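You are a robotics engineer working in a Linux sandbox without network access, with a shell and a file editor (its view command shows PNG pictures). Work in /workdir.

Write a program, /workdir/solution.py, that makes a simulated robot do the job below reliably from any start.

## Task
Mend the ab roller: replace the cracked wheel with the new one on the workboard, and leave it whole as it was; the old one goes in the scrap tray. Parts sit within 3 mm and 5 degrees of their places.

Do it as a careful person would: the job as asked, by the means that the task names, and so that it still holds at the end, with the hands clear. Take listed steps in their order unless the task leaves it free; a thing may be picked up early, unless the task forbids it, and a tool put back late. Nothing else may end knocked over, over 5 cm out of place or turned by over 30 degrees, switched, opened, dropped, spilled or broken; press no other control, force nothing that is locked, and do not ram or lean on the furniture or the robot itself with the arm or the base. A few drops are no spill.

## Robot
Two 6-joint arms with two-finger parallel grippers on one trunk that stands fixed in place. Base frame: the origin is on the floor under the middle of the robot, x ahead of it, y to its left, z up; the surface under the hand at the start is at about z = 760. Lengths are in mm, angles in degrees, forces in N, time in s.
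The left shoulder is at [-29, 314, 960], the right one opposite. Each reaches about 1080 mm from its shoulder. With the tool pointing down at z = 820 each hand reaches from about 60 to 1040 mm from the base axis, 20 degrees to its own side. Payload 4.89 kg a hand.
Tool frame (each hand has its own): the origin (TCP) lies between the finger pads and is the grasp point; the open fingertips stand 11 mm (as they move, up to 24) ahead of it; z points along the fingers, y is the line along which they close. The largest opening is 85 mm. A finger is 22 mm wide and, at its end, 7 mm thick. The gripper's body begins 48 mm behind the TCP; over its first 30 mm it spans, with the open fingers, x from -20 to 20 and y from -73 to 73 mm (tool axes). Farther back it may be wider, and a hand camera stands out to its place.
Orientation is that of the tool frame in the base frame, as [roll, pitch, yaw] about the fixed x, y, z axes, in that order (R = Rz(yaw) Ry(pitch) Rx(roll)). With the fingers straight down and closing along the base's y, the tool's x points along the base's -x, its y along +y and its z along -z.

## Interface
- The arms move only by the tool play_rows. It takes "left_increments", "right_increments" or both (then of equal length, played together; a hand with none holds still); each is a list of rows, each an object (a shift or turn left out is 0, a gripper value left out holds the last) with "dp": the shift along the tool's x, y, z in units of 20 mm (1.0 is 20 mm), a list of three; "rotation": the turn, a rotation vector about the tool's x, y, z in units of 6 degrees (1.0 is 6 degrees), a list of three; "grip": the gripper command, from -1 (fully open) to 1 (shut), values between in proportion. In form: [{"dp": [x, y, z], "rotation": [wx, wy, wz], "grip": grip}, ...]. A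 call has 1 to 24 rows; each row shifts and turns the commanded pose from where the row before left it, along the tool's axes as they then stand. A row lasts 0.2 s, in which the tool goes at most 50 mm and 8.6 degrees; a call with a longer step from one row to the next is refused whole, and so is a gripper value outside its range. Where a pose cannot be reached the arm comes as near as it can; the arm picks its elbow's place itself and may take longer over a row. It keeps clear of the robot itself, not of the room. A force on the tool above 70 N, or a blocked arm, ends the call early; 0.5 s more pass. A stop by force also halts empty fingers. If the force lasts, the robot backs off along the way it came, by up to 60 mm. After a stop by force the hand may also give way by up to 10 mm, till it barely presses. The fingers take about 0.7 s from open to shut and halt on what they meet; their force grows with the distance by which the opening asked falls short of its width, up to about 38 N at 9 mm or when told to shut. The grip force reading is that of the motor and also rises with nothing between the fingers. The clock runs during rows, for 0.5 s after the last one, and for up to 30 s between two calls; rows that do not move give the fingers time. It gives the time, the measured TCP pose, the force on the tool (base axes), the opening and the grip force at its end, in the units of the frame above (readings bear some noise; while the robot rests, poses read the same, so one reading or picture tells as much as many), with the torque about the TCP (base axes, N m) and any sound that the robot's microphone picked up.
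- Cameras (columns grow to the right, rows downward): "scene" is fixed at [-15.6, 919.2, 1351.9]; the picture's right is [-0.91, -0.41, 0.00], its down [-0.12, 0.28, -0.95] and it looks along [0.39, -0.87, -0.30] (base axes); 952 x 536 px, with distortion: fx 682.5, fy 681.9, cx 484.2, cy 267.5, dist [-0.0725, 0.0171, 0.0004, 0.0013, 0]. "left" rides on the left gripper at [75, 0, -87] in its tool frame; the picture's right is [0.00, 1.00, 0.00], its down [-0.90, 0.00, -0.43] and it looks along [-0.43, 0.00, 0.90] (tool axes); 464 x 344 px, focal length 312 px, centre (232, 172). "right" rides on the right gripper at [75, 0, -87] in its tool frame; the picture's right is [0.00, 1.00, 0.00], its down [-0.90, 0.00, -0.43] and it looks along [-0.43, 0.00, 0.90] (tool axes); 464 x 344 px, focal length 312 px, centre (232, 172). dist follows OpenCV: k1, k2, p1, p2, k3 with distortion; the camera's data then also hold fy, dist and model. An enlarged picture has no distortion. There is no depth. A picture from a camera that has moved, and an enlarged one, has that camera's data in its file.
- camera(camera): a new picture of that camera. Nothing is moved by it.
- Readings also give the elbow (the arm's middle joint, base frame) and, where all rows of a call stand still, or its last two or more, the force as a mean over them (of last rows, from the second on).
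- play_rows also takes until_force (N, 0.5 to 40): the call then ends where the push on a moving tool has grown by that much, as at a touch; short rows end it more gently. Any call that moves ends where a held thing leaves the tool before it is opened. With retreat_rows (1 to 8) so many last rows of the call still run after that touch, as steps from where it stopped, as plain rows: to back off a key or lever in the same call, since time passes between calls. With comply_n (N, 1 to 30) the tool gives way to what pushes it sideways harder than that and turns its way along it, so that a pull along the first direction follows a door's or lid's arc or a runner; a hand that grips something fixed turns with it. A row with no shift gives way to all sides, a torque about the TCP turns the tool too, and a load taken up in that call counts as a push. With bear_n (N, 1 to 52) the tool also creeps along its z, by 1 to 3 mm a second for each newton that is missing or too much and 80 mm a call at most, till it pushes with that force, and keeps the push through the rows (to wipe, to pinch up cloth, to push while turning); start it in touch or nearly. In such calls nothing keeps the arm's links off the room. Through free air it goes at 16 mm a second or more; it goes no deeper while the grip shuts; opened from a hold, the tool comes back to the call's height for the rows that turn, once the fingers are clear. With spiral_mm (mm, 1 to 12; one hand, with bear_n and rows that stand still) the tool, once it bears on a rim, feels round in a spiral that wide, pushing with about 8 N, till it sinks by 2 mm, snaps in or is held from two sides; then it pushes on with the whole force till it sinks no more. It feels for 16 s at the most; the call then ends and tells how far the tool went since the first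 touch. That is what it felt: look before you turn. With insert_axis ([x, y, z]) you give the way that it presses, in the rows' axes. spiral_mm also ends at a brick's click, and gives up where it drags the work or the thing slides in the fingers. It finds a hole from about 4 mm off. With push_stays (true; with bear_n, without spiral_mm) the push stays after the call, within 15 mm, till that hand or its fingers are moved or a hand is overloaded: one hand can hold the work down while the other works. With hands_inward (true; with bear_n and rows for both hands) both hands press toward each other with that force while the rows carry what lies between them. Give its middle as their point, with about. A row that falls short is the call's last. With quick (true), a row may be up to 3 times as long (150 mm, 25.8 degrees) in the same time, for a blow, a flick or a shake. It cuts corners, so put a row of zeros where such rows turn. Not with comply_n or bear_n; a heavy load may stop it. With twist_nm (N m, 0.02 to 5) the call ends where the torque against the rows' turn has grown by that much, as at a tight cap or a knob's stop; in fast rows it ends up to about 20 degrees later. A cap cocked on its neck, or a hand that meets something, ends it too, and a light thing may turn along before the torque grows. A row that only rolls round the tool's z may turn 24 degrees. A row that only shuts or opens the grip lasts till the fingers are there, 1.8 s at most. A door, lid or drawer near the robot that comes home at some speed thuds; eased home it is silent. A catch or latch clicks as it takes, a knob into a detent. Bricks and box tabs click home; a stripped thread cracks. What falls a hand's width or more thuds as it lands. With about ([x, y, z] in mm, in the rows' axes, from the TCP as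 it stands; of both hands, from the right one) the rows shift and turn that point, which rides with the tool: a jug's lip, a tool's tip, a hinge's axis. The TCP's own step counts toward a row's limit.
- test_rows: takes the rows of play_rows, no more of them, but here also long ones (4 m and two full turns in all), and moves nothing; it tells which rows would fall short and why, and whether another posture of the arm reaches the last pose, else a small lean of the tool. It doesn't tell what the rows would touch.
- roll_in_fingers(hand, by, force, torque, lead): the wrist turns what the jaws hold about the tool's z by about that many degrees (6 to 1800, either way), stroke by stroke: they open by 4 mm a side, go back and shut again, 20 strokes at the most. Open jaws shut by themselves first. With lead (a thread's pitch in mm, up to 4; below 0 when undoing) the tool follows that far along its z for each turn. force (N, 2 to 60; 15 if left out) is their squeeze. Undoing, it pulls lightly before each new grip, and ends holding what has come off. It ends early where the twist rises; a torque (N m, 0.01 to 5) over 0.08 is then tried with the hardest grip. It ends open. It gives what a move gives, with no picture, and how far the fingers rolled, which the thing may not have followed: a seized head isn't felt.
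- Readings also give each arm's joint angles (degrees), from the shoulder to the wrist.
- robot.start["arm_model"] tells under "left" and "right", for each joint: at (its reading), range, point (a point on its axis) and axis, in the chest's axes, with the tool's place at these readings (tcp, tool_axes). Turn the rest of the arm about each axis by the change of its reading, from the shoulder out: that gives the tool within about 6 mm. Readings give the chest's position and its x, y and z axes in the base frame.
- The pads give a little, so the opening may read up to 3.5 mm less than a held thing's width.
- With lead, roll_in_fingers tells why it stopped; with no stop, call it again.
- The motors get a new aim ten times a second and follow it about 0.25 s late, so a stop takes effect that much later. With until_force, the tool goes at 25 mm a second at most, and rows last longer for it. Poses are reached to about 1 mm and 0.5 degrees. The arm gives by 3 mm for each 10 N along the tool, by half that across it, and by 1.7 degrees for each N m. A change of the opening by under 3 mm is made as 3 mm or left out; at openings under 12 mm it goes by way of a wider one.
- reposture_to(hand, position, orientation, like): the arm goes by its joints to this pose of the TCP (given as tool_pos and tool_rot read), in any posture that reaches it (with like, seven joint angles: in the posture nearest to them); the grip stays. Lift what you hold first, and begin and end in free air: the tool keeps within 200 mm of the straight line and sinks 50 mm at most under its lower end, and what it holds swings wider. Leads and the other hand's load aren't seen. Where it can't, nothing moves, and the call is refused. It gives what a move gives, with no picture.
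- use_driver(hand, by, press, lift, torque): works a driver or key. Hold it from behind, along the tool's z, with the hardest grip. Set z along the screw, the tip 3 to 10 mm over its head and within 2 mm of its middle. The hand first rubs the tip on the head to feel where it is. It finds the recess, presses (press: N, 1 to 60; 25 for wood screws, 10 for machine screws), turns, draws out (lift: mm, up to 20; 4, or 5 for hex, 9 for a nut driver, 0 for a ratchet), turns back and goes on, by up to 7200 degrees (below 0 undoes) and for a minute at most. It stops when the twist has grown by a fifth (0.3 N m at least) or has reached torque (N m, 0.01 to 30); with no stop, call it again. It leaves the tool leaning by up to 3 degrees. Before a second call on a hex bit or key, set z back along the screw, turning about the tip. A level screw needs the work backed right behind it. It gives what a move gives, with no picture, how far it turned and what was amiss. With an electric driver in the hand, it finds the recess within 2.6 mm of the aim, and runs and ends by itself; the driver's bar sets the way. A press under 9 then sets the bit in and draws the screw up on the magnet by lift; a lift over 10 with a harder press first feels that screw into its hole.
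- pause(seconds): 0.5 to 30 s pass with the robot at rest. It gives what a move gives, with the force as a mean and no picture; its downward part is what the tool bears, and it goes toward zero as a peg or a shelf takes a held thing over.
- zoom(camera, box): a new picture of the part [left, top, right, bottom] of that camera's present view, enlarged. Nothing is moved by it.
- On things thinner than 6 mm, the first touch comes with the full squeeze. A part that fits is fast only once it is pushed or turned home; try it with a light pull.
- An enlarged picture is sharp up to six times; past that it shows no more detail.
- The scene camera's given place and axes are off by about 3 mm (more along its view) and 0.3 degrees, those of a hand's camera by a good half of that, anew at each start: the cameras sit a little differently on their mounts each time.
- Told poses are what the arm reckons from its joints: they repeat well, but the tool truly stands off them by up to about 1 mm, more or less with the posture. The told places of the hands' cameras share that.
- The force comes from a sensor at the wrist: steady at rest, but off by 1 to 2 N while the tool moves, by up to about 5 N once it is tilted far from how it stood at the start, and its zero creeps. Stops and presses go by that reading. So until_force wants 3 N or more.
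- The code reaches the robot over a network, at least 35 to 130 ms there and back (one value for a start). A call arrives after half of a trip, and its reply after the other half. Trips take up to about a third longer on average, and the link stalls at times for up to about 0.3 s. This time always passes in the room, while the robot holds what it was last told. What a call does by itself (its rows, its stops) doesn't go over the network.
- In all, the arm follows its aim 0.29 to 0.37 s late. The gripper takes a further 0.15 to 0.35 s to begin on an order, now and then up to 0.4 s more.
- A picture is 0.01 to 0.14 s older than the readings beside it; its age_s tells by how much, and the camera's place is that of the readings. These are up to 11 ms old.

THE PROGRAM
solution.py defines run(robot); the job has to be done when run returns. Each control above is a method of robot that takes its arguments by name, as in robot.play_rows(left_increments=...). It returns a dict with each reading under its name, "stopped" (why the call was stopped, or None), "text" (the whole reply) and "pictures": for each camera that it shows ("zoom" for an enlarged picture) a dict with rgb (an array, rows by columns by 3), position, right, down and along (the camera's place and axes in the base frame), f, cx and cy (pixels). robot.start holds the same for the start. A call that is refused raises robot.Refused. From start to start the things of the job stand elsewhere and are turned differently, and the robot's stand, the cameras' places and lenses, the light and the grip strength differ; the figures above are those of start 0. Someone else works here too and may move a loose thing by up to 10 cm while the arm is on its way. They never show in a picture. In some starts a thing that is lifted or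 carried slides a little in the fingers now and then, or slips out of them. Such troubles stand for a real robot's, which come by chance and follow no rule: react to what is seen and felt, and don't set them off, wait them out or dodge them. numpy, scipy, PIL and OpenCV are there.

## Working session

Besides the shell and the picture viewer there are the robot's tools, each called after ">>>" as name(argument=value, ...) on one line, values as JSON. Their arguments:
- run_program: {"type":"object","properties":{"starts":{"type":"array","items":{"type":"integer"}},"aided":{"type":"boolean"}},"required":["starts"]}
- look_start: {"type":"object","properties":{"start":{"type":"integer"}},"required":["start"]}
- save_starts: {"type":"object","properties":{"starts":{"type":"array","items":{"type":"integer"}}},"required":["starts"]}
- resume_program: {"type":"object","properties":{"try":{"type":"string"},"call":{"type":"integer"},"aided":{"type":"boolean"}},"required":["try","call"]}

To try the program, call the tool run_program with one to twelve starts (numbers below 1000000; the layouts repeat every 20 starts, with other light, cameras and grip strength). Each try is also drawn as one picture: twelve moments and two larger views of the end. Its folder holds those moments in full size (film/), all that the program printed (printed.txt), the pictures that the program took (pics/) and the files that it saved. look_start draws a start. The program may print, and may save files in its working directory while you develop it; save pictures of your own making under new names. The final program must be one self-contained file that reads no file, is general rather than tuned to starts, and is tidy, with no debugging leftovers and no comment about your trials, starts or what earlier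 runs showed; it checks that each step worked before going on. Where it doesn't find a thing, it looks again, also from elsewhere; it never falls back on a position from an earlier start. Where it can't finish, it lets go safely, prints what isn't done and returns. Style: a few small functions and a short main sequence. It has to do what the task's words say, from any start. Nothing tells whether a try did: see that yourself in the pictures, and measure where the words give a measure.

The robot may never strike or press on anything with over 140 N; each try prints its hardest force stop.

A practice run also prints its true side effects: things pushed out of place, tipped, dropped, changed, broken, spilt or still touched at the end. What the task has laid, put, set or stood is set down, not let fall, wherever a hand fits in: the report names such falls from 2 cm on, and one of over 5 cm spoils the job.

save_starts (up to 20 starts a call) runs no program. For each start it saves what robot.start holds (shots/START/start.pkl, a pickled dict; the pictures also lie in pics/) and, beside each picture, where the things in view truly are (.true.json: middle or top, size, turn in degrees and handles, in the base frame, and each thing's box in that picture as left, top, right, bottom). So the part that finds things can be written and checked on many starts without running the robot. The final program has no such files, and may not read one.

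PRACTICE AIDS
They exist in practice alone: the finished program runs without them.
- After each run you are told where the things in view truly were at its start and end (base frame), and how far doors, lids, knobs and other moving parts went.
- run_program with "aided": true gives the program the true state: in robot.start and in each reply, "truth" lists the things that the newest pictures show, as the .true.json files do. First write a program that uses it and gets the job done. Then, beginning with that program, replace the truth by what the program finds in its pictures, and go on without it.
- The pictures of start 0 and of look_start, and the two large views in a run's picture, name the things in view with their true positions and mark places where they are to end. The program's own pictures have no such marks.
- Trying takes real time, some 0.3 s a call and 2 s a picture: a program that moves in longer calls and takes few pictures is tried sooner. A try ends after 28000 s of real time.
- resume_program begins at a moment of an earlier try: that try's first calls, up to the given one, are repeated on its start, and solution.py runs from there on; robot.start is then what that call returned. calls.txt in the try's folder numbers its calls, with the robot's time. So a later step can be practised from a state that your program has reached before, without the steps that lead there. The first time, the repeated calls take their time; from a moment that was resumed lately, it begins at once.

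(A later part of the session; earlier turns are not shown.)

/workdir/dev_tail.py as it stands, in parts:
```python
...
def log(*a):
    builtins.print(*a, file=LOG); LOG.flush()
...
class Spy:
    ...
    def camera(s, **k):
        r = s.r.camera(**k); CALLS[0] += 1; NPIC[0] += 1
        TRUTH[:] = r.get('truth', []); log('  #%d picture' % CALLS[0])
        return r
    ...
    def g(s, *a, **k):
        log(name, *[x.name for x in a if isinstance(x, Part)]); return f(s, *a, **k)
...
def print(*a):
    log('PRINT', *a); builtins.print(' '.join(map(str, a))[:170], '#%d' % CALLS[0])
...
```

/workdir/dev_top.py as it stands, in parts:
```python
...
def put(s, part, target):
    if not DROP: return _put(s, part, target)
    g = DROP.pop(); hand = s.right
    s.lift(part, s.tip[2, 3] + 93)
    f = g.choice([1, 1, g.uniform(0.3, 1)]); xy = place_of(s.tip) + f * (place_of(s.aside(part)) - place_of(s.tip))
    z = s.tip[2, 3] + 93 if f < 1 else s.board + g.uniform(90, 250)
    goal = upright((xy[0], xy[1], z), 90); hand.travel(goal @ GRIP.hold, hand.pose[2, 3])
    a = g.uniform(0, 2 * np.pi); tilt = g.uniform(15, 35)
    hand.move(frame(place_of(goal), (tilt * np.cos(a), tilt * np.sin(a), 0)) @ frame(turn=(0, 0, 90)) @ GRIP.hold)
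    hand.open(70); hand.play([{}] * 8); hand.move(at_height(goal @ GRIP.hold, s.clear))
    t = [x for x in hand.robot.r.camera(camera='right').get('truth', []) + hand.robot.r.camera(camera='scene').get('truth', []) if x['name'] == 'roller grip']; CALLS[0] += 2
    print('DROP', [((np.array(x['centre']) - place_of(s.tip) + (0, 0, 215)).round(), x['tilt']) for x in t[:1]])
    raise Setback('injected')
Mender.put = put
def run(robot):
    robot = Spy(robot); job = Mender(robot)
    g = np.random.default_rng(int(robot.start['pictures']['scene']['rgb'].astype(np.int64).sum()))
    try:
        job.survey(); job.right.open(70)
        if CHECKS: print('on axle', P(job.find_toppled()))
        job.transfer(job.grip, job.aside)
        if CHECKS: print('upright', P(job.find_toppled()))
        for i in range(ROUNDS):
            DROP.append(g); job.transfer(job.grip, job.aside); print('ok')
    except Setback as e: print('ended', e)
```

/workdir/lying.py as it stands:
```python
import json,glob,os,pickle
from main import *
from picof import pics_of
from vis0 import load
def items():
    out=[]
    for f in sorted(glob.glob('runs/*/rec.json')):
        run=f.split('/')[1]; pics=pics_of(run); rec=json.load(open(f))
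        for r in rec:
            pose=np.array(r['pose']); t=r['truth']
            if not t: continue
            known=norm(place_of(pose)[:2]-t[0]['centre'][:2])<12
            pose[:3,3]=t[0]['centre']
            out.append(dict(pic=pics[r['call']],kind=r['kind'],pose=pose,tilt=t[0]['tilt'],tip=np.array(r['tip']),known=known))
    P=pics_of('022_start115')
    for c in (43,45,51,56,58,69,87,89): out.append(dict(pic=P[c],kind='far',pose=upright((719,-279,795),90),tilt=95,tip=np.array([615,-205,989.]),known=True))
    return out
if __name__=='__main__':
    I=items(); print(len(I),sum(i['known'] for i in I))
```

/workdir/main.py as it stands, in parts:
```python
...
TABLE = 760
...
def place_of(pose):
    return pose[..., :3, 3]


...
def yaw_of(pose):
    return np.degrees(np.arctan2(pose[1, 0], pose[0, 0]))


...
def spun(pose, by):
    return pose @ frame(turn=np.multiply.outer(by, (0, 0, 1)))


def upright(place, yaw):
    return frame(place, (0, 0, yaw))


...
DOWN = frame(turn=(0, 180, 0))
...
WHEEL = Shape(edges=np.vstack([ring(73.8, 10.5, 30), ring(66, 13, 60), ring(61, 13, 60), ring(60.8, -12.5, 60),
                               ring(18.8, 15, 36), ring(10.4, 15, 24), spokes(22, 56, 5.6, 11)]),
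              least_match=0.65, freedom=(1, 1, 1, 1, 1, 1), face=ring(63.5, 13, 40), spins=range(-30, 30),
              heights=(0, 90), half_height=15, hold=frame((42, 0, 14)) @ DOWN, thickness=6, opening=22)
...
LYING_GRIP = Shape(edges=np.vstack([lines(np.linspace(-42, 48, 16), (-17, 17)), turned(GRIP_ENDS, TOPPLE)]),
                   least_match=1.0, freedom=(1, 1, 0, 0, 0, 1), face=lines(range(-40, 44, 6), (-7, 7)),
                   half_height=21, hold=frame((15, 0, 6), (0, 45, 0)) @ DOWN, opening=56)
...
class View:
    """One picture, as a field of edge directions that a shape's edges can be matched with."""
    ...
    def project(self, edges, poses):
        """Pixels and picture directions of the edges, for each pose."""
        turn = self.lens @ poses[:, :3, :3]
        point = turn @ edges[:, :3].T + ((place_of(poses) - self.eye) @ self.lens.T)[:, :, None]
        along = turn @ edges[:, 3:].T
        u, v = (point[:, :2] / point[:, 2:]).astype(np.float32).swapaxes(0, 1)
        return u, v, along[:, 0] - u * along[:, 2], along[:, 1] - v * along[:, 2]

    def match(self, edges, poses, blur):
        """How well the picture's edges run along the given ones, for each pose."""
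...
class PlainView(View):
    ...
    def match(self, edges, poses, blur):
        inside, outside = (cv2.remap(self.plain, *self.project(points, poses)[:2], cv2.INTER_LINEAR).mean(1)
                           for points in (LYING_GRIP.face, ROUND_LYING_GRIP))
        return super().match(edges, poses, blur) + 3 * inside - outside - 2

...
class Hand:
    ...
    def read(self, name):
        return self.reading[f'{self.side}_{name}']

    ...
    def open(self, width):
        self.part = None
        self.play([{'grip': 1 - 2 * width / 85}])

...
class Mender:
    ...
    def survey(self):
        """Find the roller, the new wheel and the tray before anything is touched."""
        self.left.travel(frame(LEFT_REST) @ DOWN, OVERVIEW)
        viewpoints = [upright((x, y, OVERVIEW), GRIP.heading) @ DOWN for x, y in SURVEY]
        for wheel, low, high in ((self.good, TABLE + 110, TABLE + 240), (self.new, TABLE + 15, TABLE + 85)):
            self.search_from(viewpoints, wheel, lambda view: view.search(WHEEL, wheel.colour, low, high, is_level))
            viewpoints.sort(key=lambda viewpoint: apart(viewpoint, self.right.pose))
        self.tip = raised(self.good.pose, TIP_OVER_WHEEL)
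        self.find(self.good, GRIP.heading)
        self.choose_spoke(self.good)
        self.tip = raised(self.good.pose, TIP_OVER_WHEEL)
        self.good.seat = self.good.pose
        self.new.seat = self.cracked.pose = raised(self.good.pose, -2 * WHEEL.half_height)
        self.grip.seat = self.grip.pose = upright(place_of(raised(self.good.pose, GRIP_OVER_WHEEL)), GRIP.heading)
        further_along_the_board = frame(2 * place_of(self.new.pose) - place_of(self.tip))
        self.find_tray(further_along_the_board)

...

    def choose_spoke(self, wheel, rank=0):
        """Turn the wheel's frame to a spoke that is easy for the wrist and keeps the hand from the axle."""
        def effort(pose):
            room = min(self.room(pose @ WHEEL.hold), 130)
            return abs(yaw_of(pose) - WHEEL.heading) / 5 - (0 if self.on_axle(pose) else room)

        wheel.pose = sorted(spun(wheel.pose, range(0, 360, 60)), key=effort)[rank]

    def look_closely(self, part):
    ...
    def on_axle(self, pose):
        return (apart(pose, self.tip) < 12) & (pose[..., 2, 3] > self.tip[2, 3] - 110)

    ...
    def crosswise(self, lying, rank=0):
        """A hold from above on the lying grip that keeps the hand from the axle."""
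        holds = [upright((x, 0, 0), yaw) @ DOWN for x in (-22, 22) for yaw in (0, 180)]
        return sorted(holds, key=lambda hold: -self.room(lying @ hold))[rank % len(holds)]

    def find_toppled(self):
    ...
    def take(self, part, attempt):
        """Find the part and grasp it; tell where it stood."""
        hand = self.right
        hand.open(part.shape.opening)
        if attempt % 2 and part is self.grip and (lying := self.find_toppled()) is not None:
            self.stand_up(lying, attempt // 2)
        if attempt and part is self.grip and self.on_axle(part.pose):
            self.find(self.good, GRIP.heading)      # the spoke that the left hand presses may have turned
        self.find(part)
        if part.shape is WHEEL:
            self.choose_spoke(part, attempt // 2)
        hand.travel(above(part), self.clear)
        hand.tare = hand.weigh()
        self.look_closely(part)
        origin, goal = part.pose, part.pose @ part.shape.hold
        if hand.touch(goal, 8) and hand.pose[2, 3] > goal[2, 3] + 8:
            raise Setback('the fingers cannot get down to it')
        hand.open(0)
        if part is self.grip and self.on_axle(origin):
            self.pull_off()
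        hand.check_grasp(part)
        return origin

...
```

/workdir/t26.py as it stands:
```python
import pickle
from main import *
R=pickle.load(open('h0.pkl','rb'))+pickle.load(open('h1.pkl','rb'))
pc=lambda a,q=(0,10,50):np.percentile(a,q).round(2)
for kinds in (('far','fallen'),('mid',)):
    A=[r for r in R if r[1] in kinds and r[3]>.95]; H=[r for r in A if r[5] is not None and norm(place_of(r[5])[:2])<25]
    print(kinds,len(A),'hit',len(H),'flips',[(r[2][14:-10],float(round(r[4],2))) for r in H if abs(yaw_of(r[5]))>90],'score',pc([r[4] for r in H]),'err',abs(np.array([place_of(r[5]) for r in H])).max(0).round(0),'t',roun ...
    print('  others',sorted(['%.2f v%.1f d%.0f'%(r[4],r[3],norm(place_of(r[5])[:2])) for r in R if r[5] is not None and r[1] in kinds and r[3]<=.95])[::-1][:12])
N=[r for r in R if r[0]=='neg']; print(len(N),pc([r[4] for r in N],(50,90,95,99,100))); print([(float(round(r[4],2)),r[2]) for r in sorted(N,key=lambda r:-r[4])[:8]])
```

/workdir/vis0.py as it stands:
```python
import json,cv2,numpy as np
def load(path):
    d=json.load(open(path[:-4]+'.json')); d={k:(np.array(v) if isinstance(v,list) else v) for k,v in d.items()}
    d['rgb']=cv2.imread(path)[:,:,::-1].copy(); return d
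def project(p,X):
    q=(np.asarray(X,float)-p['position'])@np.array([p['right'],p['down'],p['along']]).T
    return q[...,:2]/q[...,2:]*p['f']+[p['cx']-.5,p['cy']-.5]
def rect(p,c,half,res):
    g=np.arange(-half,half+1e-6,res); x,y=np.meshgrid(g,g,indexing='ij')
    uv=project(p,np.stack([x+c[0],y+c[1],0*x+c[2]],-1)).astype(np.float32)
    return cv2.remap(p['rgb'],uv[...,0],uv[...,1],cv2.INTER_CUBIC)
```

```bash
cd /workdir && grep -n -A28 "^stand_up" runs/025_start70/log.txt | cut -c1-210 | head -120
```

```text
172:stand_up
173-shift_lying
174-  #122 r n1 -0.3176470588235294  -> t257 [735.5, -349.1, 966.4] [-179.8, 0.2, -70.6] F[0.3, -0.1, 0.4] w56.4 
175-  #123 r n4   -> t259 [735.2, -349.1, 1105.1] [-179.7, 0.2, -70.6] F[0.1, -0.8, 0.3] w56.4 
176-  #124 r n1   -> t260 [741.5, -369.8, 1105.6] [179.8, -0.1, -71.0] F[-0.2, -0.5, 0.2] w56.4 
177-  #125 r n24  {'until_force': 8} -> t265 [741.5, -369.8, 985.3] [179.8, -0.1, -71.1] F[0.6, -0.5, 0.1] w56.4 
178-  #126 r n24  {'until_force': 8} -> t271 [740.7, -369.8, 865.4] [179.8, -0.1, -71.1] F[-0.1, -0.9, 0.7] w56.4 
179-  #127 r n5  {'until_force': 8} -> t272 [740.6, -369.6, 839.7] [179.8, -0.1, -71.1] F[0.0, -0.6, 0.3] w56.4 
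180-  #128 r n16  {'until_force': 6} -> t275 [741.4, -369.7, 794.1] [179.8, 0.0, -71.1] F[-1.2, 0.3, 2.1] w56.4 stopped in row 11 (right hand): the force on the tool changed by as much as was asked; the command
181-  #129 r n1   -> t276 [741.4, -369.8, 803.5] [179.8, -0.1, -71.1] F[0.7, -0.5, -0.5] w56.4 
182-  #130 r n1 1.0  -> t278 [741.4, -369.7, 803.7] [179.8, -0.1, -71.1] F[0.6, -1.1, -0.4] w33.3 
183-  #131 r n8   -> t280 [741.7, -371.0, 1104.6] [179.8, -0.1, -71.1] F[0.7, -0.6, -0.6] w32.7 
184-  #132 r n24   -> t286 [669.3, -516.5, 1104.0] [179.8, -0.4, 98.4] F[0.3, 0.3, 0.0] w32.7 
185-  #133 r n1   -> t287 [665.6, -522.8, 1104.3] [179.7, -0.4, 90.4] F[-0.2, -0.1, -0.8] w32.7 
186-  #134 r n24  {'until_force': 8} -> t292 [666.0, -522.6, 984.1] [-179.9, 0.0, 89.9] F[-0.1, 0.3, -0.4] w32.7 
187-  #135 r n24  {'until_force': 8} -> t298 [665.2, -522.3, 864.5] [-179.6, 0.3, 89.5] F[-0.3, 0.3, 0.1] w32.7 
188-  #136 r n8  {'until_force': 8} -> t300 [665.4, -522.6, 824.4] [-179.6, 0.3, 89.4] F[0.1, -0.6, -0.4] w32.7 
189-  #137 r n13  {'until_force': 5} -> t302 [664.8, -521.9, 813.1] [-179.5, 0.5, 89.4] F[0.8, -0.9, 1.1] w32.7 stopped in row 4 (right hand): the force on the tool changed by as much as was asked; the commande
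190-  #138 r n1 -0.3176470588235294  -> t303 [664.8, -521.9, 813.1] [-179.6, 0.4, 89.4] F[0.4, -0.9, 0.5] w56.4 
191-shift_lying
192-  #139 r n1 -0.3176470588235294  -> t304 [664.8, -521.9, 813.1] [-179.6, 0.4, 89.4] F[0.7, -1.0, 0.4] w56.4 
193-  #140 r n3   -> t305 [665.4, -522.9, 915.5] [-179.6, 0.5, 89.4] F[-0.1, -0.2, 0.0] w56.4 
194-  #141 r n7   -> t308 [665.7, -558.1, 915.2] [-179.6, -45.3, 90.0] F[-0.3, 1.0, -0.3] w56.4 
195-  #142 r n11  {'until_force': 8} -> t311 [665.4, -559.4, 860.3] [179.9, -45.1, 89.9] F[0.3, 1.1, -0.1] w56.4 
196-  #143 r n21  {'until_force': 6} -> t316 [665.9, -560.1, 782.0] [-180.0, -45.1, 89.9] F[0.0, 1.6, 1.4] w56.7 stopped in row 18 (right hand): the force on the tool changed by as much as was asked; the comman
197-  #144 r n1   -> t316 [665.7, -559.8, 791.4] [179.9, -45.1, 89.9] F[0.1, 1.4, -0.4] w56.4 
198-  #145 r n1 1.0  -> t318 [665.6, -560.0, 791.4] [-180.0, -45.1, 89.8] F[0.1, 1.1, -0.5] w32.7 
199-  #146 r n4   -> t320 [665.7, -559.7, 914.4] [-180.0, -45.1, 89.8] F[0.1, 0.4, -1.4] w32.7 
200-  #147 r n24   -> t326 [770.0, -416.5, 915.2] [-179.9, 50.0, -89.8] F[0.1, 1.2, -1.1] w32.7 
--
280:stand_up
281-shift_lying
282-  #206 r n1 -0.3176470588235294  -> t430 [724.7, -344.7, 964.9] [179.8, 0.3, -57.3] F[0.2, -0.2, -0.1] w56.4 
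283-  #207 r n4   -> t431 [723.3, -343.9, 1105.5] [179.8, 0.3, -57.4] F[-0.1, 0.0, -0.6] w56.4 
284-  #208 r n2   -> t432 [749.2, -361.0, 1105.1] [179.9, -0.2, -48.5] F[-0.6, 0.1, 0.4] w56.4 
285-  #209 r n24  {'until_force': 8} -> t438 [748.9, -362.0, 985.3] [179.9, -0.2, -48.6] F[-0.2, 0.0, 0.1] w56.4 
286-  #210 r n24  {'until_force': 8} -> t443 [749.3, -362.0, 864.9] [179.9, -0.2, -48.6] F[-0.7, 0.0, -0.2] w56.4 
287-  #211 r n5  {'until_force': 8} -> t445 [749.3, -362.2, 840.2] [179.9, -0.2, -48.6] F[-0.2, -0.5, 0.2] w56.4 
288-  #212 r n17  {'until_force': 6} -> t448 [749.0, -361.7, 794.1] [179.9, -0.1, -48.6] F[-0.1, -0.2, 1.3] w56.4 stopped in row 12 (right hand): the force on the tool changed by as much as was asked; the comma
289-  #213 r n1   -> t449 [748.9, -361.7, 803.1] [179.9, -0.2, -48.6] F[0.0, 0.3, 0.1] w56.4 
290-  #214 r n1 1.0  -> t450 [748.9, -361.7, 803.3] [179.9, -0.2, -48.4] F[0.2, 0.4, 0.0] w33.3 
291-  #215 r n8   -> t452 [748.2, -362.6, 1105.1] [179.9, -0.2, -48.4] F[-0.2, -0.4, -0.1] w33.3 
292-  #216 r n24   -> t458 [677.9, -499.8, 1104.2] [179.8, -0.1, 121.9] F[0.0, -0.2, -0.7] w33.3 
293-  #217 r n4   -> t460 [665.7, -523.0, 1104.3] [180.0, 0.1, 90.3] F[0.0, -0.1, -0.5] w33.3 
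294-  #218 r n24  {'until_force': 8} -> t465 [666.6, -522.5, 984.0] [179.8, -0.3, 89.8] F[0.1, -0.4, -0.3] w33.3 
295-  #219 r n24  {'until_force': 8} -> t471 [666.6, -522.3, 864.4] [179.8, -0.3, 89.8] F[0.8, -0.5, -0.2] w33.3 
296-  #220 r n8  {'until_force': 8} -> t473 [666.7, -522.4, 824.5] [179.8, -0.3, 89.8] F[0.7, 0.2, 0.0] w33.3 
297-  #221 r n13  {'until_force': 5} -> t474 [666.5, -522.2, 822.6] [179.8, -0.2, 89.8] F[0.0, -0.3, 0.5] w33.3 stopped in row 3 (right hand): the force on the tool changed by as much as was asked; the commande
298-  #222 r n1 -0.3176470588235294  -> t475 [666.5, -522.2, 822.6] [179.8, -0.2, 89.8] F[-0.1, -0.2, -0.5] w56.1 
299-shift_lying
300-  #223 r n1 -0.3176470588235294  -> t476 [666.5, -522.2, 822.6] [179.8, -0.2, 89.8] F[-0.1, -0.1, -0.3] w56.1 
301-  #224 r n3   -> t478 [666.4, -521.4, 915.5] [179.8, -0.2, 89.8] F[-0.1, 0.0, -0.4] w56.1 
302-  #225 r n7   -> t480 [665.3, -559.4, 914.7] [-179.9, -44.8, 89.9] F[-0.2, 2.0, 0.0] w56.1 
303-  #226 r n11  {'until_force': 8} -> t483 [665.7, -559.5, 861.8] [-179.9, -44.8, 89.9] F[-0.2, 1.2, 0.1] w56.1 
304-  #227 r n21  {'until_force': 6} -> t488 [665.9, -559.0, 782.2] [179.9, -45.3, 90.1] F[-0.2, 1.6, 2.4] w56.1 stopped in row 19 (right hand): the force on the tool changed by as much as was asked; the comman
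305-  #228 r n1   -> t489 [665.7, -559.1, 791.4] [179.7, -45.2, 90.2] F[-0.4, 1.5, -0.2] w56.1 
306-  #229 r n1 1.0  -> t490 [665.6, -559.1, 791.7] [179.9, -45.4, 90.1] F[0.3, 1.4, 0.3] w32.7 
307-  #230 r n4   -> t492 [665.8, -559.3, 914.8] [179.9, -45.3, 90.1] F[0.0, 1.5, -1.2] w32.7 
308-  #231 r n24   -> t498 [770.7, -417.2, 914.8] [179.7, 50.1, -90.6] F[-0.5, 1.5, -1.3] w32.7 
--
496:stand_up
497-shift_lying
498-  #369 r n1 -0.3176470588235294  -> t743 [757.9, -352.9, 964.5] [-179.9, -0.1, -77.5] F[0.7, -0.6, 0.4] w56.4 
499-  #370 r n4   -> t744 [757.3, -353.7, 1105.6] [-179.9, -0.2, -77.5] F[-0.3, -0.4, -0.2] w56.4 
500-  #371 r n1   -> t745 [765.2, -373.8, 1104.6] [179.8, 0.3, -75.3] F[-0.5, -0.6, 0.1] w56.4 
501-  #372 r n24  {'until_force': 8} -> t751 [765.6, -373.5, 985.4] [180.0, -0.1, -74.8] F[-0.2, -0.7, 0.3] w56.4 
502-  #373 r n24  {'until_force': 8} -> t756 [765.5, -373.6, 865.1] [180.0, -0.1, -74.8] F[-0.3, -0.7, 0.3] w56.4 
503-  #374 r n5  {'until_force': 8} -> t758 [764.9, -374.4, 839.7] [180.0, -0.1, -74.8] F[-0.7, -0.1, 1.0] w56.4 
504-  #375 r n16  {'until_force': 6} -> t761 [765.0, -374.1, 794.0] [180.0, -0.1, -74.8] F[0.4, -0.7, 0.9] w56.4 stopped in row 12 (right hand): the force on the tool changed by as much as was asked; the comman
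505-  #376 r n1   -> t762 [765.0, -374.2, 803.0] [180.0, -0.1, -74.8] F[0.3, -1.0, -0.2] w56.4 
506-  #377 r n1 1.0  -> t764 [765.0, -374.2, 803.2] [180.0, -0.1, -74.8] F[0.8, -0.6, -0.1] w32.4 
507-  #378 r n8   -> t766 [765.2, -374.3, 1105.1] [179.9, -0.1, -74.8] F[-0.2, -1.2, -1.2] w32.4 
508-  #379 r n24   -> t771 [670.3, -516.6, 1105.1] [179.7, -0.1, 98.1] F[-0.6, -0.1, -1.0] w32.4 
509-  #380 r n1   -> t772 [666.4, -522.9, 1105.5] [179.7, -0.1, 90.3] F[0.0, -0.2, -1.1] w32.4 
510-  #381 r n24  {'until_force': 8} -> t778 [666.4, -522.5, 988.1] [179.8, -0.1, 89.9] F[-0.2, -0.2, 0.0] w32.4 
511-  #382 r n24  {'until_force': 8} -> t783 [665.8, -522.3, 870.5] [-179.6, 0.0, 89.9] F[-0.5, -0.2, -0.6] w32.4 
512-  #383 r n9  {'until_force': 8} -> t786 [665.8, -522.2, 826.4] [-179.5, -0.1, 89.9] F[-0.3, -0.6, -0.3] w32.4 
513-  #384 r n14  {'until_force': 5} -> t788 [665.4, -522.8, 788.8] [-179.5, -0.1, 89.9] F[-0.3, -0.6, 0.9] w32.4 stopped in row 10 (right hand): the force on the tool changed by as much as was asked; the comma
514-  #385 r n1 -0.3176470588235294  -> t790 [665.4, -522.8, 788.8] [-179.5, -0.1, 89.9] F[-0.3, -0.5, 0.0] w56.4 
515-shift_lying
516-  #386 r n1 -0.3176470588235294  -> t791 [665.4, -522.8, 788.8] [-179.5, -0.1, 89.9] F[-0.4, -0.7, 0.1] w56.4 
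517-  #387 r n4   -> t792 [664.8, -522.4, 915.3] [-179.6, -0.1, 89.9] F[-0.3, -0.6, -0.7] w56.4 
518-  #388 r n7   -> t794 [666.1, -559.0, 915.5] [179.8, -44.8, 89.5] F[-0.5, 1.4, 0.0] w56.4 
519-  #389 r n11  {'until_force': 8} -> t797 [665.4, -558.9, 860.7] [-179.5, -45.2, 90.1] F[0.0, 1.2, 0.3] w56.4 
520-  #390 r n21  {'until_force': 6} -> t801 [665.5, -559.3, 782.2] [180.0, -45.0, 89.9] F[-0.3, 1.4, 1.8] w56.4 stopped in row 19 (right hand): the force on the tool changed by as much as was asked; the comman
521-  #391 r n1   -> t802 [665.4, -559.3, 791.4] [-180.0, -44.9, 89.9] F[0.1, 1.3, 0.3] w56.4 
522-  #392 r n1 1.0  -> t804 [665.5, -559.4, 791.4] [-180.0, -44.9, 89.9] F[0.2, 0.7, 0.0] w32.7 
523-  #393 r n4   -> t806 [664.4, -558.8, 915.0] [-180.0, -44.9, 89.9] F[-0.5, 0.9, -1.1] w32.7 
524-  #394 r n24   -> t812 [771.4, -416.5, 916.0] [-179.9, 50.1, -90.0] F[-0.2, 1.2, -0.9] w32.7 
```

```bash
cd /workdir && cp main.py main_v6a.py && python - <<'E'
s=open('main.py').read()
def rep(a,b,n=1):
    global s
    assert s.count(a)==n,(a,s.count(a)); s=s.replace(a,b)
rep("return super().match(edges, poses, blur) + 3 * inside - outside - 2","return 2 * super().match(edges, poses, blur) + 3 * inside - outside - 2")
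rep("least_match=1.0, freedom=(1, 1, 0, 0, 0, 1)","least_match=1.42, freedom=(1, 1, 0, 0, 0, 1)")
rep('''    def choose_spoke(self, wheel, rank=0):
        """Turn the wheel's frame to a spoke that is easy for the wrist and keeps the hand from the axle."""
        def effort(pose):
            room = min(self.room(pose @ WHEEL.hold), 130)
            return abs(yaw_of(pose) - WHEEL.heading) / 5 - (0 if self.on_axle(pose) else room)

        wheel.pose = sorted(spun(wheel.pose, range(0, 360, 60)), key=effort)[rank]
''','''    def choose_turn(self, part, rank=0):
        """Turn the part's frame, by a wheel's spokes, to where the wrist is at ease and keeps from the axle."""
        def effort(pose):
            room = min(self.room(pose @ part.shape.hold), 130)
            return abs(yaw_of(pose) - part.shape.heading) / 5 - (0 if self.on_axle(pose) else room)

        part.pose = sorted(spun(part.pose, range(0, 360, 60)), key=effort)[rank]
''')
rep("self.choose_spoke(self.good)","self.choose_turn(self.good)")
rep('''        if part.shape is WHEEL:
            self.choose_spoke(part, attempt // 2)
''','''        self.choose_turn(part, attempt // 2 if part.shape is WHEEL else 0)
''')
rep('''        holds = [upright((x, 0, 0), yaw) @ DOWN for x in (-22, 22) for yaw in (0, 180)]
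        return sorted(holds, key=lambda hold: -self.room(lying @ hold))[rank % len(holds)]
''','''        holds = [upright((x, 0, 0), yaw) @ DOWN for x in (0, -22, 22) for yaw in (0, 180)]
        return sorted(holds, key=lambda hold: -min(self.room(lying @ hold), 120))[rank]
''')
open('main.py','w').write(s)
E
(python t25.py 0 & python t25.py 1; wait) 2>&1 | tail -5; python t26.py
```

```text
('far', 'fallen') 34 hit 34 flips [('64/pics/171', 2.29)] score [1.58 1.74 2.52] err [ 8.  6. 14.] t 1.0
  others ['2.65 v0.8 d3', '2.45 v0.8 d2', '1.91 v0.7 d1', '1.86 v0.8 d1', '1.83 v0.9 d2', '1.54 v0.8 d5', '1.49 v0.7 d2', '1.41 v0.3 d304', '1.33 v0.7 d7', '1.31 v0.7 d7', '1.31 v0.6 d301', '1.30 v0.4 d41']
('mid',) 22 hit 22 flips [] score [1.86 2.06 2.26] err [ 9.  2. 14.] t 0.5
  others []
305 [1.26 1.55 1.61 1.72 1.95]
[(1.95, 'runs/022_start112/pics/071_right.png'), (1.87, 'runs/022_start110/pics/177_right.png'), (1.75, 'runs/021_start100/pics/107_right.png'), (1.72, 'runs/022_start110/pics/130_right.png'), (1.72, 'runs/022_start112/pics/117_right.png'), (1.67, 'runs/022_start110/pics/086_right.png'), (1.66, 'runs/021_start104/pics/129_right.png'), (1.66, 'runs/021_start109/pics/236_right.png')]
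```

```bash
cd /workdir && cat > t30.py <<'E'
import pickle,sys
from main import *
from vis0 import load
R=pickle.load(open('h0.pkl','rb'))+pickle.load(open('h1.pkl','rb'))
N=sorted([r for r in R if r[0]=='neg'],key=lambda r:-r[4])[:12]
ims=[]
for r in N:
    v=View(load(r[2])); im=v.rgb.copy(); u,w,_,_=v.project(LYING_GRIP.edges,r[5][None])
    for a,b in zip(u[0],w[0]): cv2.circle(im,(int(a),int(b)),1,(0,255,0),-1)
    cv2.putText(im,'%.2f %s'%(r[4],r[2][5:22]),(5,330),0,.5,(255,255,0),1); ims.append(im)
cv2.imwrite('pics/neg.png',np.vstack([np.hstack(ims[i:i+4]) for i in (0,4,8)])[...,::-1])
E
python t30.py
```

```text
(no output)
```

View /workdir/pics/neg.png

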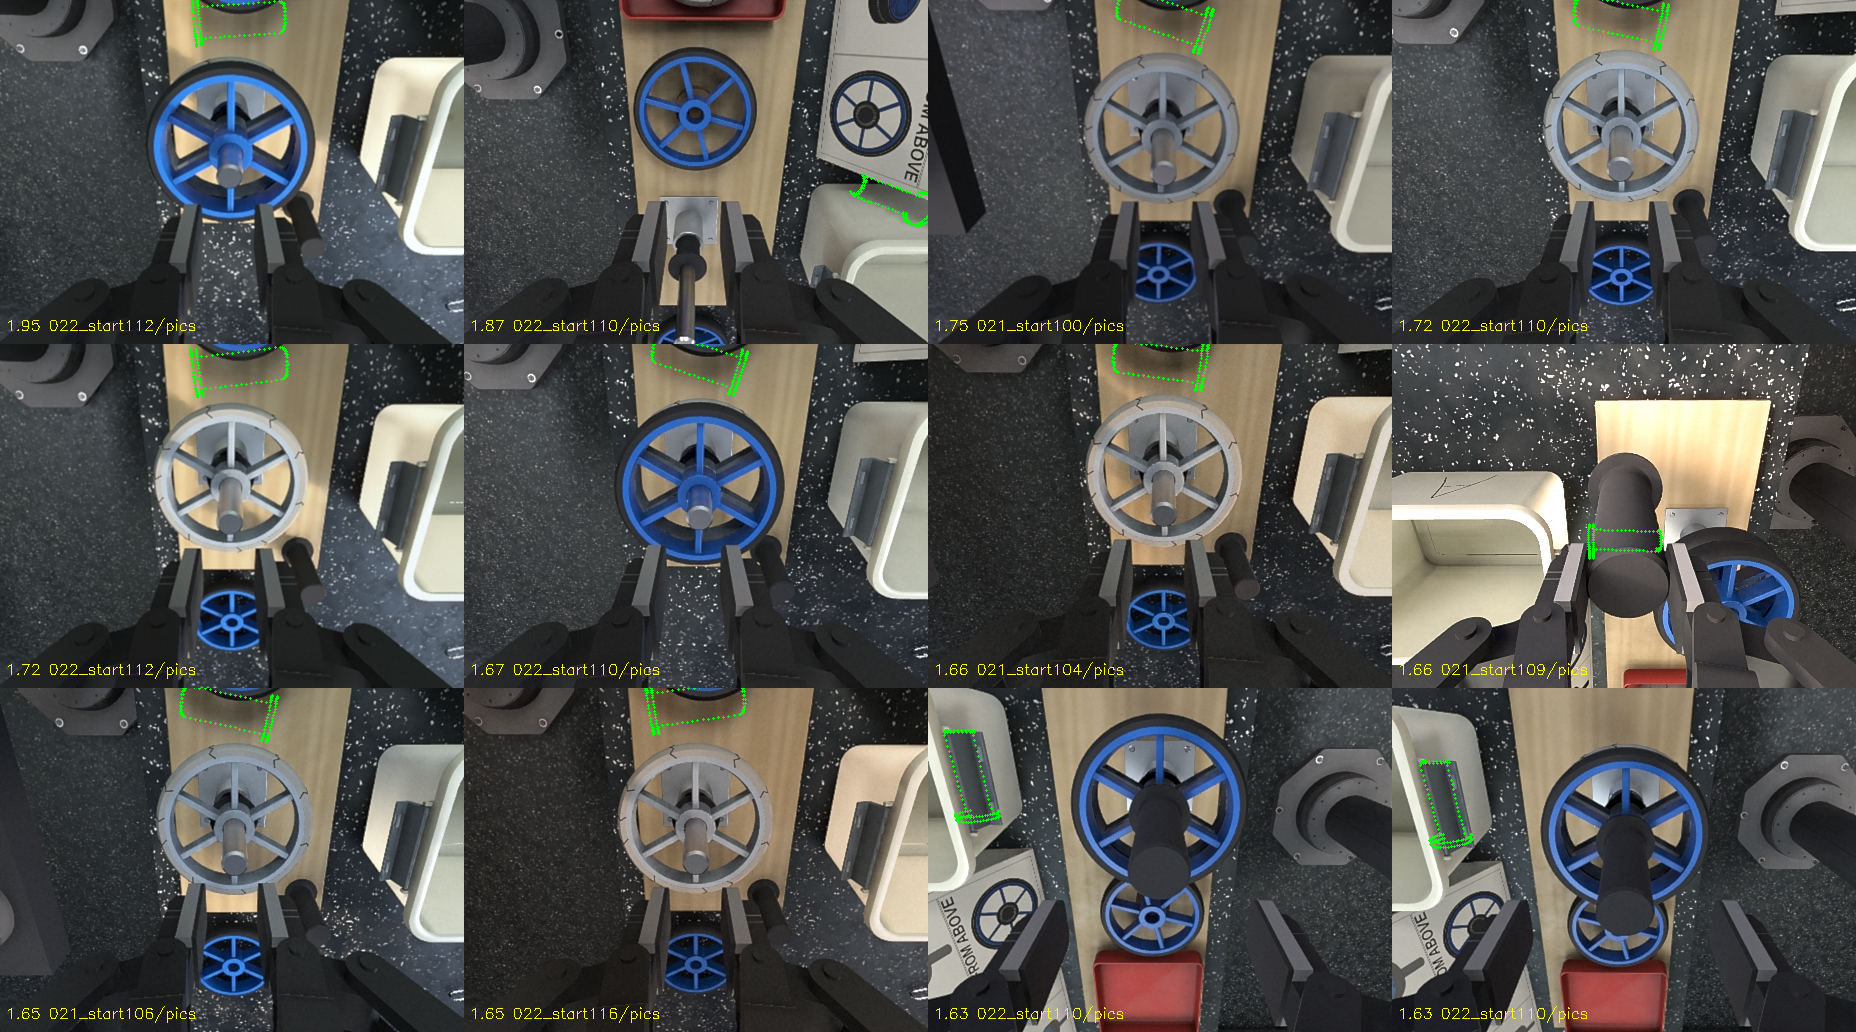

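```bash
cd /workdir && python - <<'E'
s=open('dev_top.py').read()
s=s.replace("z = s.tip[2, 3] + 93 if f < 1 else s.board + g.uniform(90, 250)","z = s.tip[2, 3] + 110 if f < 1 else s.board + g.uniform(90, 250)")
s=s.replace("a = g.uniform(0, 2 * np.pi); tilt = g.uniform(15, 35)","a = g.uniform(0, 2 * np.pi); tilt = g.uniform(15, 35) if f < 1 or z > s.board + 190 else g.uniform(15, 22)")
s=s.replace("def run(robot):","""_cam = Spy.camera; BOARD = {}
def cam(s, **k):
    r = _cam(s, **k)
    for t in r.get('truth', []):
        if t['name'] in ('workboard',) or 'axle' in t['name'] or 'box' in t['name']:
            c = np.array(t.get('centre', t.get('top')))
            if t['name'] in BOARD and norm(c - BOARD[t['name']]) > 1.5: log('   MOVED', t['name'], c - BOARD[t['name']])
            BOARD[t['name']] = c
    return r
Spy.camera = cam
_touch = Hand.touch
def touch(s, goal, force):
    if force == 5 and abs(goal[2, 3] - TABLE) < .1:
        t = [x for x in s.robot.camera(camera='right').get('truth', []) if x['name'] == 'roller grip']
        log('   HELD', [((np.array(x['centre']) - place_of(s.pose)).round(), x['tilt']) for x in t])
    return _touch(s, goal, force)
Hand.touch = touch
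def run(robot):""")
open('dev_top.py','w').write(s)
E
python - <<'E'
import json
print([t['name'] for t in json.load(open('/workdir/shots/0/pics/000_scene.true.json'))['things']])
E
cd /workdir; (cat main.py dev_tail.py dev_top.py; echo "CHECKS=True; ROUNDS=3") > solution.py
```

```text
['wheel', 'wheel', 'roller grip', 'cracked wheel', 'scrap', 'A-marked box front latch', 'grey latch tongue', 'roller axle']
```

>>> run_program(starts=[70,62,66,67,68,69], aided=true)

```text
start 70: the program ran to its end; ended at 667 s after 344 calls; force stops 0; side effects: none; picture: runs/026_start70/film.png
truly, at the start (base frame, mm): wheel middle [675.0, -70.0, 814.0], turned -76.0 degrees; wheel middle [665.0, -255.0, 929.0], turned -90.0 degrees; roller grip middle [665.0, -255.0, 998.0], turned -90.0 degrees; cracked wheel middle [665.0, -255.0, 899.0], turned -90.0 degrees; scrap top [683.0, 122.0, 778.0], turned -90.0 degrees; roller axle middle [665.0, -255.0, 883.0], turned -90.0 degrees; grey latch tongue middle [823.0, -274.0, 904.0], turned to 0.0 degrees (shut 0.0, open 20.0); A-marked box front latch middle [833.0, -274.0, 911.0], turned to 165.0 degrees (shut 0.0, open 165.0)
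truly, at the end (base frame, mm): wheel middle [675.0, -70.0, 814.0], turned -76.0 degrees; wheel middle [664.0, -255.0, 929.0], turned -90.0 degrees; roller grip middle [838.0, -342.0, 781.0], turned 180.0 degrees; cracked wheel middle [665.0, -255.0, 899.0], turned -90.0 degrees; scrap top [683.0, 122.0, 778.0], turned -90.0 degrees; roller axle middle [664.0, -255.0, 883.0], turned -90.0 degrees; grey latch tongue middle [821.0, -279.0, 904.0], turned to 0.0 degrees (shut 0.0, open 20.0); A-marked box front latch middle [831.0, -279.0, 911.0], turned to 165.0 degrees (shut 0.0, open 165.0); workboard middle [695.0, -115.0, 798.0], turned -90.0 degrees; A-marked box middle [972.0, -275.0, 848.0], turned 1.0 degrees
truly, parts that move: grey latch tongue turns from 0 (shut) to 20 (open) degrees: 0 at the start, 0 to 0 on the way, 0 at the end; A-marked box front latch turns from 0 (shut) to 165 (open) degrees: 165 at the start, 165 to 165 on the way, 165 at the end; collar grip turns from 0 (shut) to 40 (open) degrees: -0 at the start, -0 to -0 on the way, -0 at the end; collar grip turns from 0 (shut) to 40 (open) degrees: -0 at the start, -0 to -0 on the way, -0 at the end; collar grip turns from 0 (shut) to 40 (open) degrees: -0 at the start, -0 to -0 on the way, -0 at the end; collar grip turns from 0 (shut) to 40 (open) degrees: -0 at the start, -0 to -0 on the way, -0 at the end
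on axle None #24
upright None #84
DROP [(array([ 101., -125.,   52.]), 0)] #103
Setback with the grip: injected #103
ok #156
DROP [(array([  85., -238.,   13.]), 103)] #179
Setback with the grip: injected #179
ok #243
DROP [(array([172., -88.,   6.]), 95)] #264
Setback with the grip: injected #264
Setback with the grip: something is in the way #277
Setback with the grip: it is not where it was #288
Setback with the grip: something is in the way #302
Setback with the grip: it is not where it was #315
Setback with the grip: something is in the way #329
Setback with the grip: it is not where it was #342
ended gave up on the grip #344

start 62: the program ran to its end; ended at 399 s after 198 calls; force stops 0; side effects: none; picture: runs/026_start62/film.png
truly, at the start (base frame, mm): wheel middle [575.0, -20.0, 814.0], turned -76.0 degrees; wheel middle [565.0, -205.0, 929.0], turned -90.0 degrees; roller grip middle [565.0, -205.0, 998.0], turned -90.0 degrees; cracked wheel middle [565.0, -205.0, 899.0], turned -90.0 degrees; scrap top [583.0, 172.0, 778.0], turned -90.0 degrees; roller axle middle [565.0, -205.0, 883.0], turned -90.0 degrees; grey latch tongue middle [723.0, -224.0, 904.0], turned to 0.0 degrees (shut 0.0, open 20.0); A-marked box front latch middle [733.0, -224.0, 911.0], turned to 165.0 degrees (shut 0.0, open 165.0); scrap tray middle [583.0, 172.0, 791.0], turned -90.0 degrees
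truly, at the end (base frame, mm): wheel middle [575.0, -20.0, 814.0], turned -76.0 degrees; wheel middle [566.0, -206.0, 929.0], turned -90.0 degrees; roller grip middle [714.0, -309.0, 788.0], turned -29.0 degrees; cracked wheel middle [566.0, -206.0, 899.0], turned -90.0 degrees; scrap top [583.0, 172.0, 778.0], turned -90.0 degrees; roller axle middle [565.0, -206.0, 883.0], turned -90.0 degrees; grey latch tongue middle [723.0, -223.0, 904.0], turned to 0.0 degrees (shut 0.0, open 20.0); A-marked box front latch middle [732.0, -223.0, 911.0], turned to 165.0 degrees (shut 0.0, open 165.0); workboard middle [595.0, -65.0, 798.0], turned -90.0 degrees; A-marked box middle [873.0, -220.0, 848.0], turned 1.0 degrees
truly, parts that move: grey latch tongue turns from 0 (shut) to 20 (open) degrees: 0 at the start, 0 to 0 on the way, 0 at the end; A-marked box front latch turns from 0 (shut) to 165 (open) degrees: 165 at the start, 165 to 165 on the way, 165 at the end; grey latch tongue turns from 0 (shut) to 20 (open) degrees: 0 at the start, 0 to 0 on the way, 0 at the end; grey latch tongue turns from 0 (shut) to 20 (open) degrees: 0 at the start, 0 to 0 on the way, 0 at the end; collar grip turns from 0 (shut) to 40 (open) degrees: -0 at the start, -0 to -0 on the way, -0 at the end; collar grip turns from 0 (shut) to 40 (open) degrees: -0 at the start, -0 to -0 on the way, -0 at the end; collar grip turns from 0 (shut) to 40 (open) degrees: -0 at the start, -0 to -0 on the way, -0 at the end; collar grip turns from 0 (shut) to 40 (open) degrees: -0 at the start, -0 to -0 on the way, -0 at the end
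on axle None #27
upright None #88
DROP [(array([ 148., -103.,   15.]), 103)] #109
Setback with the grip: injected #109
Setback with the grip: something is in the way #123
Setback with the grip: it is not where it was #143
Setback with the grip: something is in the way #158
Setback with the grip: something is in the way #171
Setback with the grip: something is in the way #186
Setback with the grip: something is in the way #196
ended gave up on the grip #198

start 66: the program ran to its end; ended at 564 s after 324 calls; force stops 0; side effects: ab grip on the floor; ab grip was dropped, not set down; picture: runs/026_start66/film.png
truly, at the start (base frame, mm): wheel middle [475.0, -70.0, 814.0], turned -76.0 degrees; wheel middle [465.0, -255.0, 929.0], turned -90.0 degrees; roller grip middle [465.0, -255.0, 998.0], turned -90.0 degrees; cracked wheel middle [465.0, -255.0, 899.0], turned -90.0 degrees; scrap top [483.0, 122.0, 778.0], turned -90.0 degrees; roller axle middle [465.0, -255.0, 883.0], turned -90.0 degrees; scrap tray middle [483.0, 122.0, 791.0], turned -90.0 degrees; A-marked box front latch middle [633.0, -273.0, 911.0], turned to 165.0 degrees (shut 0.0, open 165.0); grey latch tongue middle [623.0, -273.0, 904.0], turned to 0.0 degrees (shut 0.0, open 20.0); roller leaflet middle [755.0, 105.0, 893.0], turned -89.0 degrees
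truly, at the end (base frame, mm): wheel middle [475.0, -70.0, 814.0], turned -76.0 degrees; wheel middle [466.0, -255.0, 929.0], turned -91.0 degrees; cracked wheel middle [465.0, -255.0, 899.0], turned -91.0 degrees; scrap top [483.0, 122.0, 778.0], turned -90.0 degrees; A-marked box front latch middle [642.0, -276.0, 911.0], turned to 165.0 degrees (shut 0.0, open 165.0); grey latch tongue middle [632.0, -276.0, 904.0], turned to 0.0 degrees (shut 0.0, open 20.0); roller axle middle [465.0, -255.0, 883.0], turned -91.0 degrees; workboard middle [495.0, -115.0, 798.0], turned -90.0 degrees; scrap tray middle [483.0, 122.0, 791.0], turned -90.0 degrees; roller leaflet middle [755.0, 105.0, 893.0], turned -89.0 degrees; A-marked box middle [783.0, -273.0, 848.0], turned 1.0 degrees; red gym shorts middle [502.0, 366.0, 790.0], its own corners (two of the hem, then the upper outer ends) [[458.0, 254.0, 785.0], [431.0, 368.0, 761.0], [578.0, 402.0, 762.0], [478.0, 232.0, 767.0]], the middle of its top edge [625.0, 332.0, 776.0], 19% lying open
truly, parts that move: A-marked box front latch turns from 0 (shut) to 165 (open) degrees: 165 at the start, 165 to 165 on the way, 165 at the end; grey latch tongue turns from 0 (shut) to 20 (open) degrees: 0 at the start, 0 to 0 on the way, 0 at the end; collar grip turns from 0 (shut) to 40 (open) degrees: -0 at the start, -0 to -0 on the way, -0 at the end; collar grip turns from 0 (shut) to 40 (open) degrees: -0 at the start, -0 to -0 on the way, -0 at the end; collar grip turns from 0 (shut) to 40 (open) degrees: -0 at the start, -0 to -0 on the way, -0 at the end; collar grip turns from 0 (shut) to 40 (open) degrees: -0 at the start, -0 to -0 on the way, -0 at the end
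on axle None #29
upright None #86
DROP [(array([118., -62.,  21.]), 95)] #107
Setback with the grip: injected #107
Setback with the grip: something is in the way #120
Setback with the grip: it is not where it was #133
ok #198
DROP [(array([-369., -123., -753.]), 95)] #218
Setback with the grip: injected #218
Setback with the grip: the right hand fell short #243
Setback with the grip: the right hand fell short #260
Setback with the grip: the right hand fell short #284
Setback with the grip: the right hand fell short #291
Setback with the grip: the right hand fell short #315
Setback with the grip: the right hand fell short #322
ended gave up on the grip #324

start 67: the program ran to its end; ended at 617 s after 310 calls; force stops 0; side effects: none; picture: runs/026_start67/film.png
truly, at the start (base frame, mm): wheel middle [475.0, -120.0, 814.0], turned -76.0 degrees; wheel middle [465.0, -305.0, 929.0], turned -90.0 degrees; roller grip middle [465.0, -305.0, 998.0], turned -90.0 degrees; cracked wheel middle [465.0, -305.0, 899.0], turned -90.0 degrees; scrap top [483.0, 72.0, 778.0], turned -90.0 degrees; roller axle middle [465.0, -305.0, 883.0], turned -90.0 degrees; A-marked box front latch middle [633.0, -323.0, 911.0], turned to 165.0 degrees (shut 0.0, open 165.0); grey latch tongue middle [623.0, -323.0, 904.0], turned to 0.0 degrees (shut 0.0, open 20.0)
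truly, at the end (base frame, mm): wheel middle [475.0, -120.0, 814.0], turned -76.0 degrees; wheel middle [465.0, -305.0, 929.0], turned -90.0 degrees; roller grip middle [570.0, -461.0, 827.0], turned 135.0 degrees; cracked wheel middle [465.0, -305.0, 899.0], turned -90.0 degrees; scrap top [483.0, 72.0, 778.0], turned -90.0 degrees; grey latch tongue middle [623.0, -323.0, 904.0], turned to 0.0 degrees (shut 0.0, open 20.0); A-marked box front latch middle [633.0, -323.0, 911.0], turned to 165.0 degrees (shut 0.0, open 165.0); roller axle middle [465.0, -305.0, 883.0], turned -90.0 degrees; A-marked box middle [774.0, -323.0, 848.0], turned 0.0 degrees; workboard middle [495.0, -165.0, 798.0], turned -90.0 degrees; collar grip middle [981.0, -533.0, 775.0], turned to -0.0 degrees (shut 0.0, open 40.0)
truly, parts that move: A-marked box front latch turns from 0 (shut) to 165 (open) degrees: 165 at the start, 165 to 165 on the way, 165 at the end; grey latch tongue turns from 0 (shut) to 20 (open) degrees: 0 at the start, 0 to 0 on the way, 0 at the end; collar grip turns from 0 (shut) to 40 (open) degrees: -0 at the start, -0 to -0 on the way, -0 at the end; collar grip turns from 0 (shut) to 40 (open) degrees: -0 at the start, -0 to -0 on the way, -0 at the end; collar grip turns from 0 (shut) to 40 (open) degrees: -0 at the start, -0 to -0 on the way, -0 at the end; collar grip turns from 0 (shut) to 40 (open) degrees: -0 at the start, -0 to -0 on the way, -0 at the end
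on axle None #23
upright None #78
DROP [(array([  86., -145.,   49.]), 0)] #100
Setback with the grip: injected #100
ok #145
Setback with the grip: it slipped out of the fingers #161
ok #226
DROP [(array([  81., -251.,    3.]), 95)] #247
Setback with the grip: injected #247
ok #310

start 68: the program ran to its end; ended at 528 s after 262 calls; force stops 0; side effects: none; picture: runs/026_start68/film.png
truly, at the start (base frame, mm): wheel middle [525.0, -170.0, 814.0], turned -76.0 degrees; wheel middle [515.0, -355.0, 929.0], turned -90.0 degrees; roller grip middle [515.0, -355.0, 998.0], turned -90.0 degrees; cracked wheel middle [515.0, -355.0, 899.0], turned -90.0 degrees; scrap top [533.0, 22.0, 778.0], turned -90.0 degrees; roller axle middle [515.0, -355.0, 883.0], turned -90.0 degrees; scrap tray middle [533.0, 22.0, 791.0], turned -90.0 degrees; grey latch tongue middle [673.0, -374.0, 904.0], turned to 0.0 degrees (shut 0.0, open 20.0); A-marked box front latch middle [683.0, -374.0, 911.0], turned to 165.0 degrees (shut 0.0, open 165.0)
truly, at the end (base frame, mm): wheel middle [525.0, -170.0, 814.0], turned -76.0 degrees; wheel middle [515.0, -356.0, 929.0], turned -91.0 degrees; roller grip middle [576.0, -501.0, 827.0], turned 117.0 degrees; cracked wheel middle [515.0, -356.0, 899.0], turned -90.0 degrees; scrap top [533.0, 22.0, 778.0], turned -90.0 degrees; roller axle middle [515.0, -355.0, 883.0], turned -90.0 degrees; grey latch tongue middle [673.0, -374.0, 904.0], turned to 0.0 degrees (shut 0.0, open 20.0); A-marked box front latch middle [683.0, -374.0, 911.0], turned to 165.0 degrees (shut 0.0, open 165.0); workboard middle [545.0, -215.0, 798.0], turned -90.0 degrees; A-marked box middle [823.0, -374.0, 848.0], turned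 0.0 degrees; scrap tray middle [533.0, 22.0, 791.0], turned -90.0 degrees
truly, parts that move: grey latch tongue turns from 0 (shut) to 20 (open) degrees: 0 at the start, 0 to 0 on the way, 0 at the end; A-marked box front latch turns from 0 (shut) to 165 (open) degrees: 165 at the start, 165 to 165 on the way, 165 at the end; collar grip turns from 0 (shut) to 40 (open) degrees: -0 at the start, -0 to -0 on the way, -0 at the end; collar grip turns from 0 (shut) to 40 (open) degrees: -0 at the start, -0 to -0 on the way, -0 at the end; collar grip turns from 0 (shut) to 40 (open) degrees: -0 at the start, -0 to -0 on the way, -0 at the end; collar grip turns from 0 (shut) to 40 (open) degrees: -0 at the start, -0 to -0 on the way, -0 at the end
on axle None #29
upright None #85
DROP [(array([  63., -147.,   54.]), 180)] #106
Setback with the grip: injected #106
Setback with the grip: it is not where it was #142
Setback with the grip: it is not where it was #157
Setback with the grip: it is not where it was #197
Setback with the grip: something is in the way #207
Setback with the grip: something is in the way #252
Setback with the grip: something is in the way #260
ended gave up on the grip #262

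start 69: the program ran to its end; ended at 601 s after 298 calls; force stops 0; side effects: none; picture: runs/026_start69/film.png
truly, at the start (base frame, mm): wheel middle [575.0, 30.0, 814.0], turned -76.0 degrees; wheel middle [565.0, -155.0, 929.0], turned -90.0 degrees; roller grip middle [565.0, -155.0, 998.0], turned -90.0 degrees; cracked wheel middle [565.0, -155.0, 899.0], turned -90.0 degrees; scrap top [583.0, 222.0, 778.0], turned -90.0 degrees; A-marked box front latch middle [733.0, -174.0, 911.0], turned to 165.0 degrees (shut 0.0, open 165.0); grey latch tongue middle [723.0, -174.0, 904.0], turned to 0.0 degrees (shut 0.0, open 20.0); roller axle middle [565.0, -155.0, 883.0], turned -90.0 degrees
truly, at the end (base frame, mm): wheel middle [575.0, 30.0, 814.0], turned -76.0 degrees; wheel middle [565.0, -156.0, 929.0], turned -90.0 degrees; roller grip middle [776.0, -299.0, 781.0], turned 95.0 degrees; cracked wheel middle [565.0, -156.0, 899.0], turned -90.0 degrees; scrap top [583.0, 222.0, 778.0], turned -90.0 degrees; scrap tray middle [583.0, 222.0, 791.0], turned -90.0 degrees; red gym shorts middle [602.0, 466.0, 790.0], its own corners (two of the hem, then the upper outer ends) [[558.0, 353.0, 785.0], [531.0, 468.0, 761.0], [678.0, 502.0, 762.0], [578.0, 332.0, 767.0]], the middle of its top edge [725.0, 431.0, 776.0], 19% lying open; roller leaflet middle [830.0, 166.0, 893.0], turned -92.0 degrees
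truly, parts that move: A-marked box front latch turns from 0 (shut) to 165 (open) degrees: 165 at the start, 165 to 165 on the way, 165 at the end; grey latch tongue turns from 0 (shut) to 20 (open) degrees: 0 at the start, 0 to 0 on the way, 0 at the end; grey latch tongue turns from 0 (shut) to 20 (open) degrees: 0 at the start, 0 to 0 on the way, 0 at the end; grey latch tongue turns from 0 (shut) to 20 (open) degrees: 0 at the start, 0 to 0 on the way, 0 at the end; collar grip turns from 0 (shut) to 40 (open) degrees: -0 at the start, -0 to -0 on the way, -0 at the end; collar grip turns from 0 (shut) to 40 (open) degrees: -0 at the start, -0 to -0 on the way, -0 at the end; collar grip turns from 0 (shut) to 40 (open) degrees: -0 at the start, -0 to -0 on the way, -0 at the end; collar grip turns from 0 (shut) to 40 (open) degrees: -0 at the start, -0 to -0 on the way, -0 at the end
on axle None #37
upright None #100
DROP [(array([  97., -247.,    5.]), 95)] #122
Setback with the grip: injected #122
ok #186
DROP [(array([ 208., -141.,    5.]), 95)] #208
Setback with the grip: injected #208
Setback with the grip: something is in the way #221
Setback with the grip: it is not where it was #243
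Setback with the grip: something is in the way #257
Setback with the grip: the right hand fell short #267
Setback with the grip: something is in the way #280
Setback with the grip: the right hand fell short #296
ended gave up on the grip #298
```

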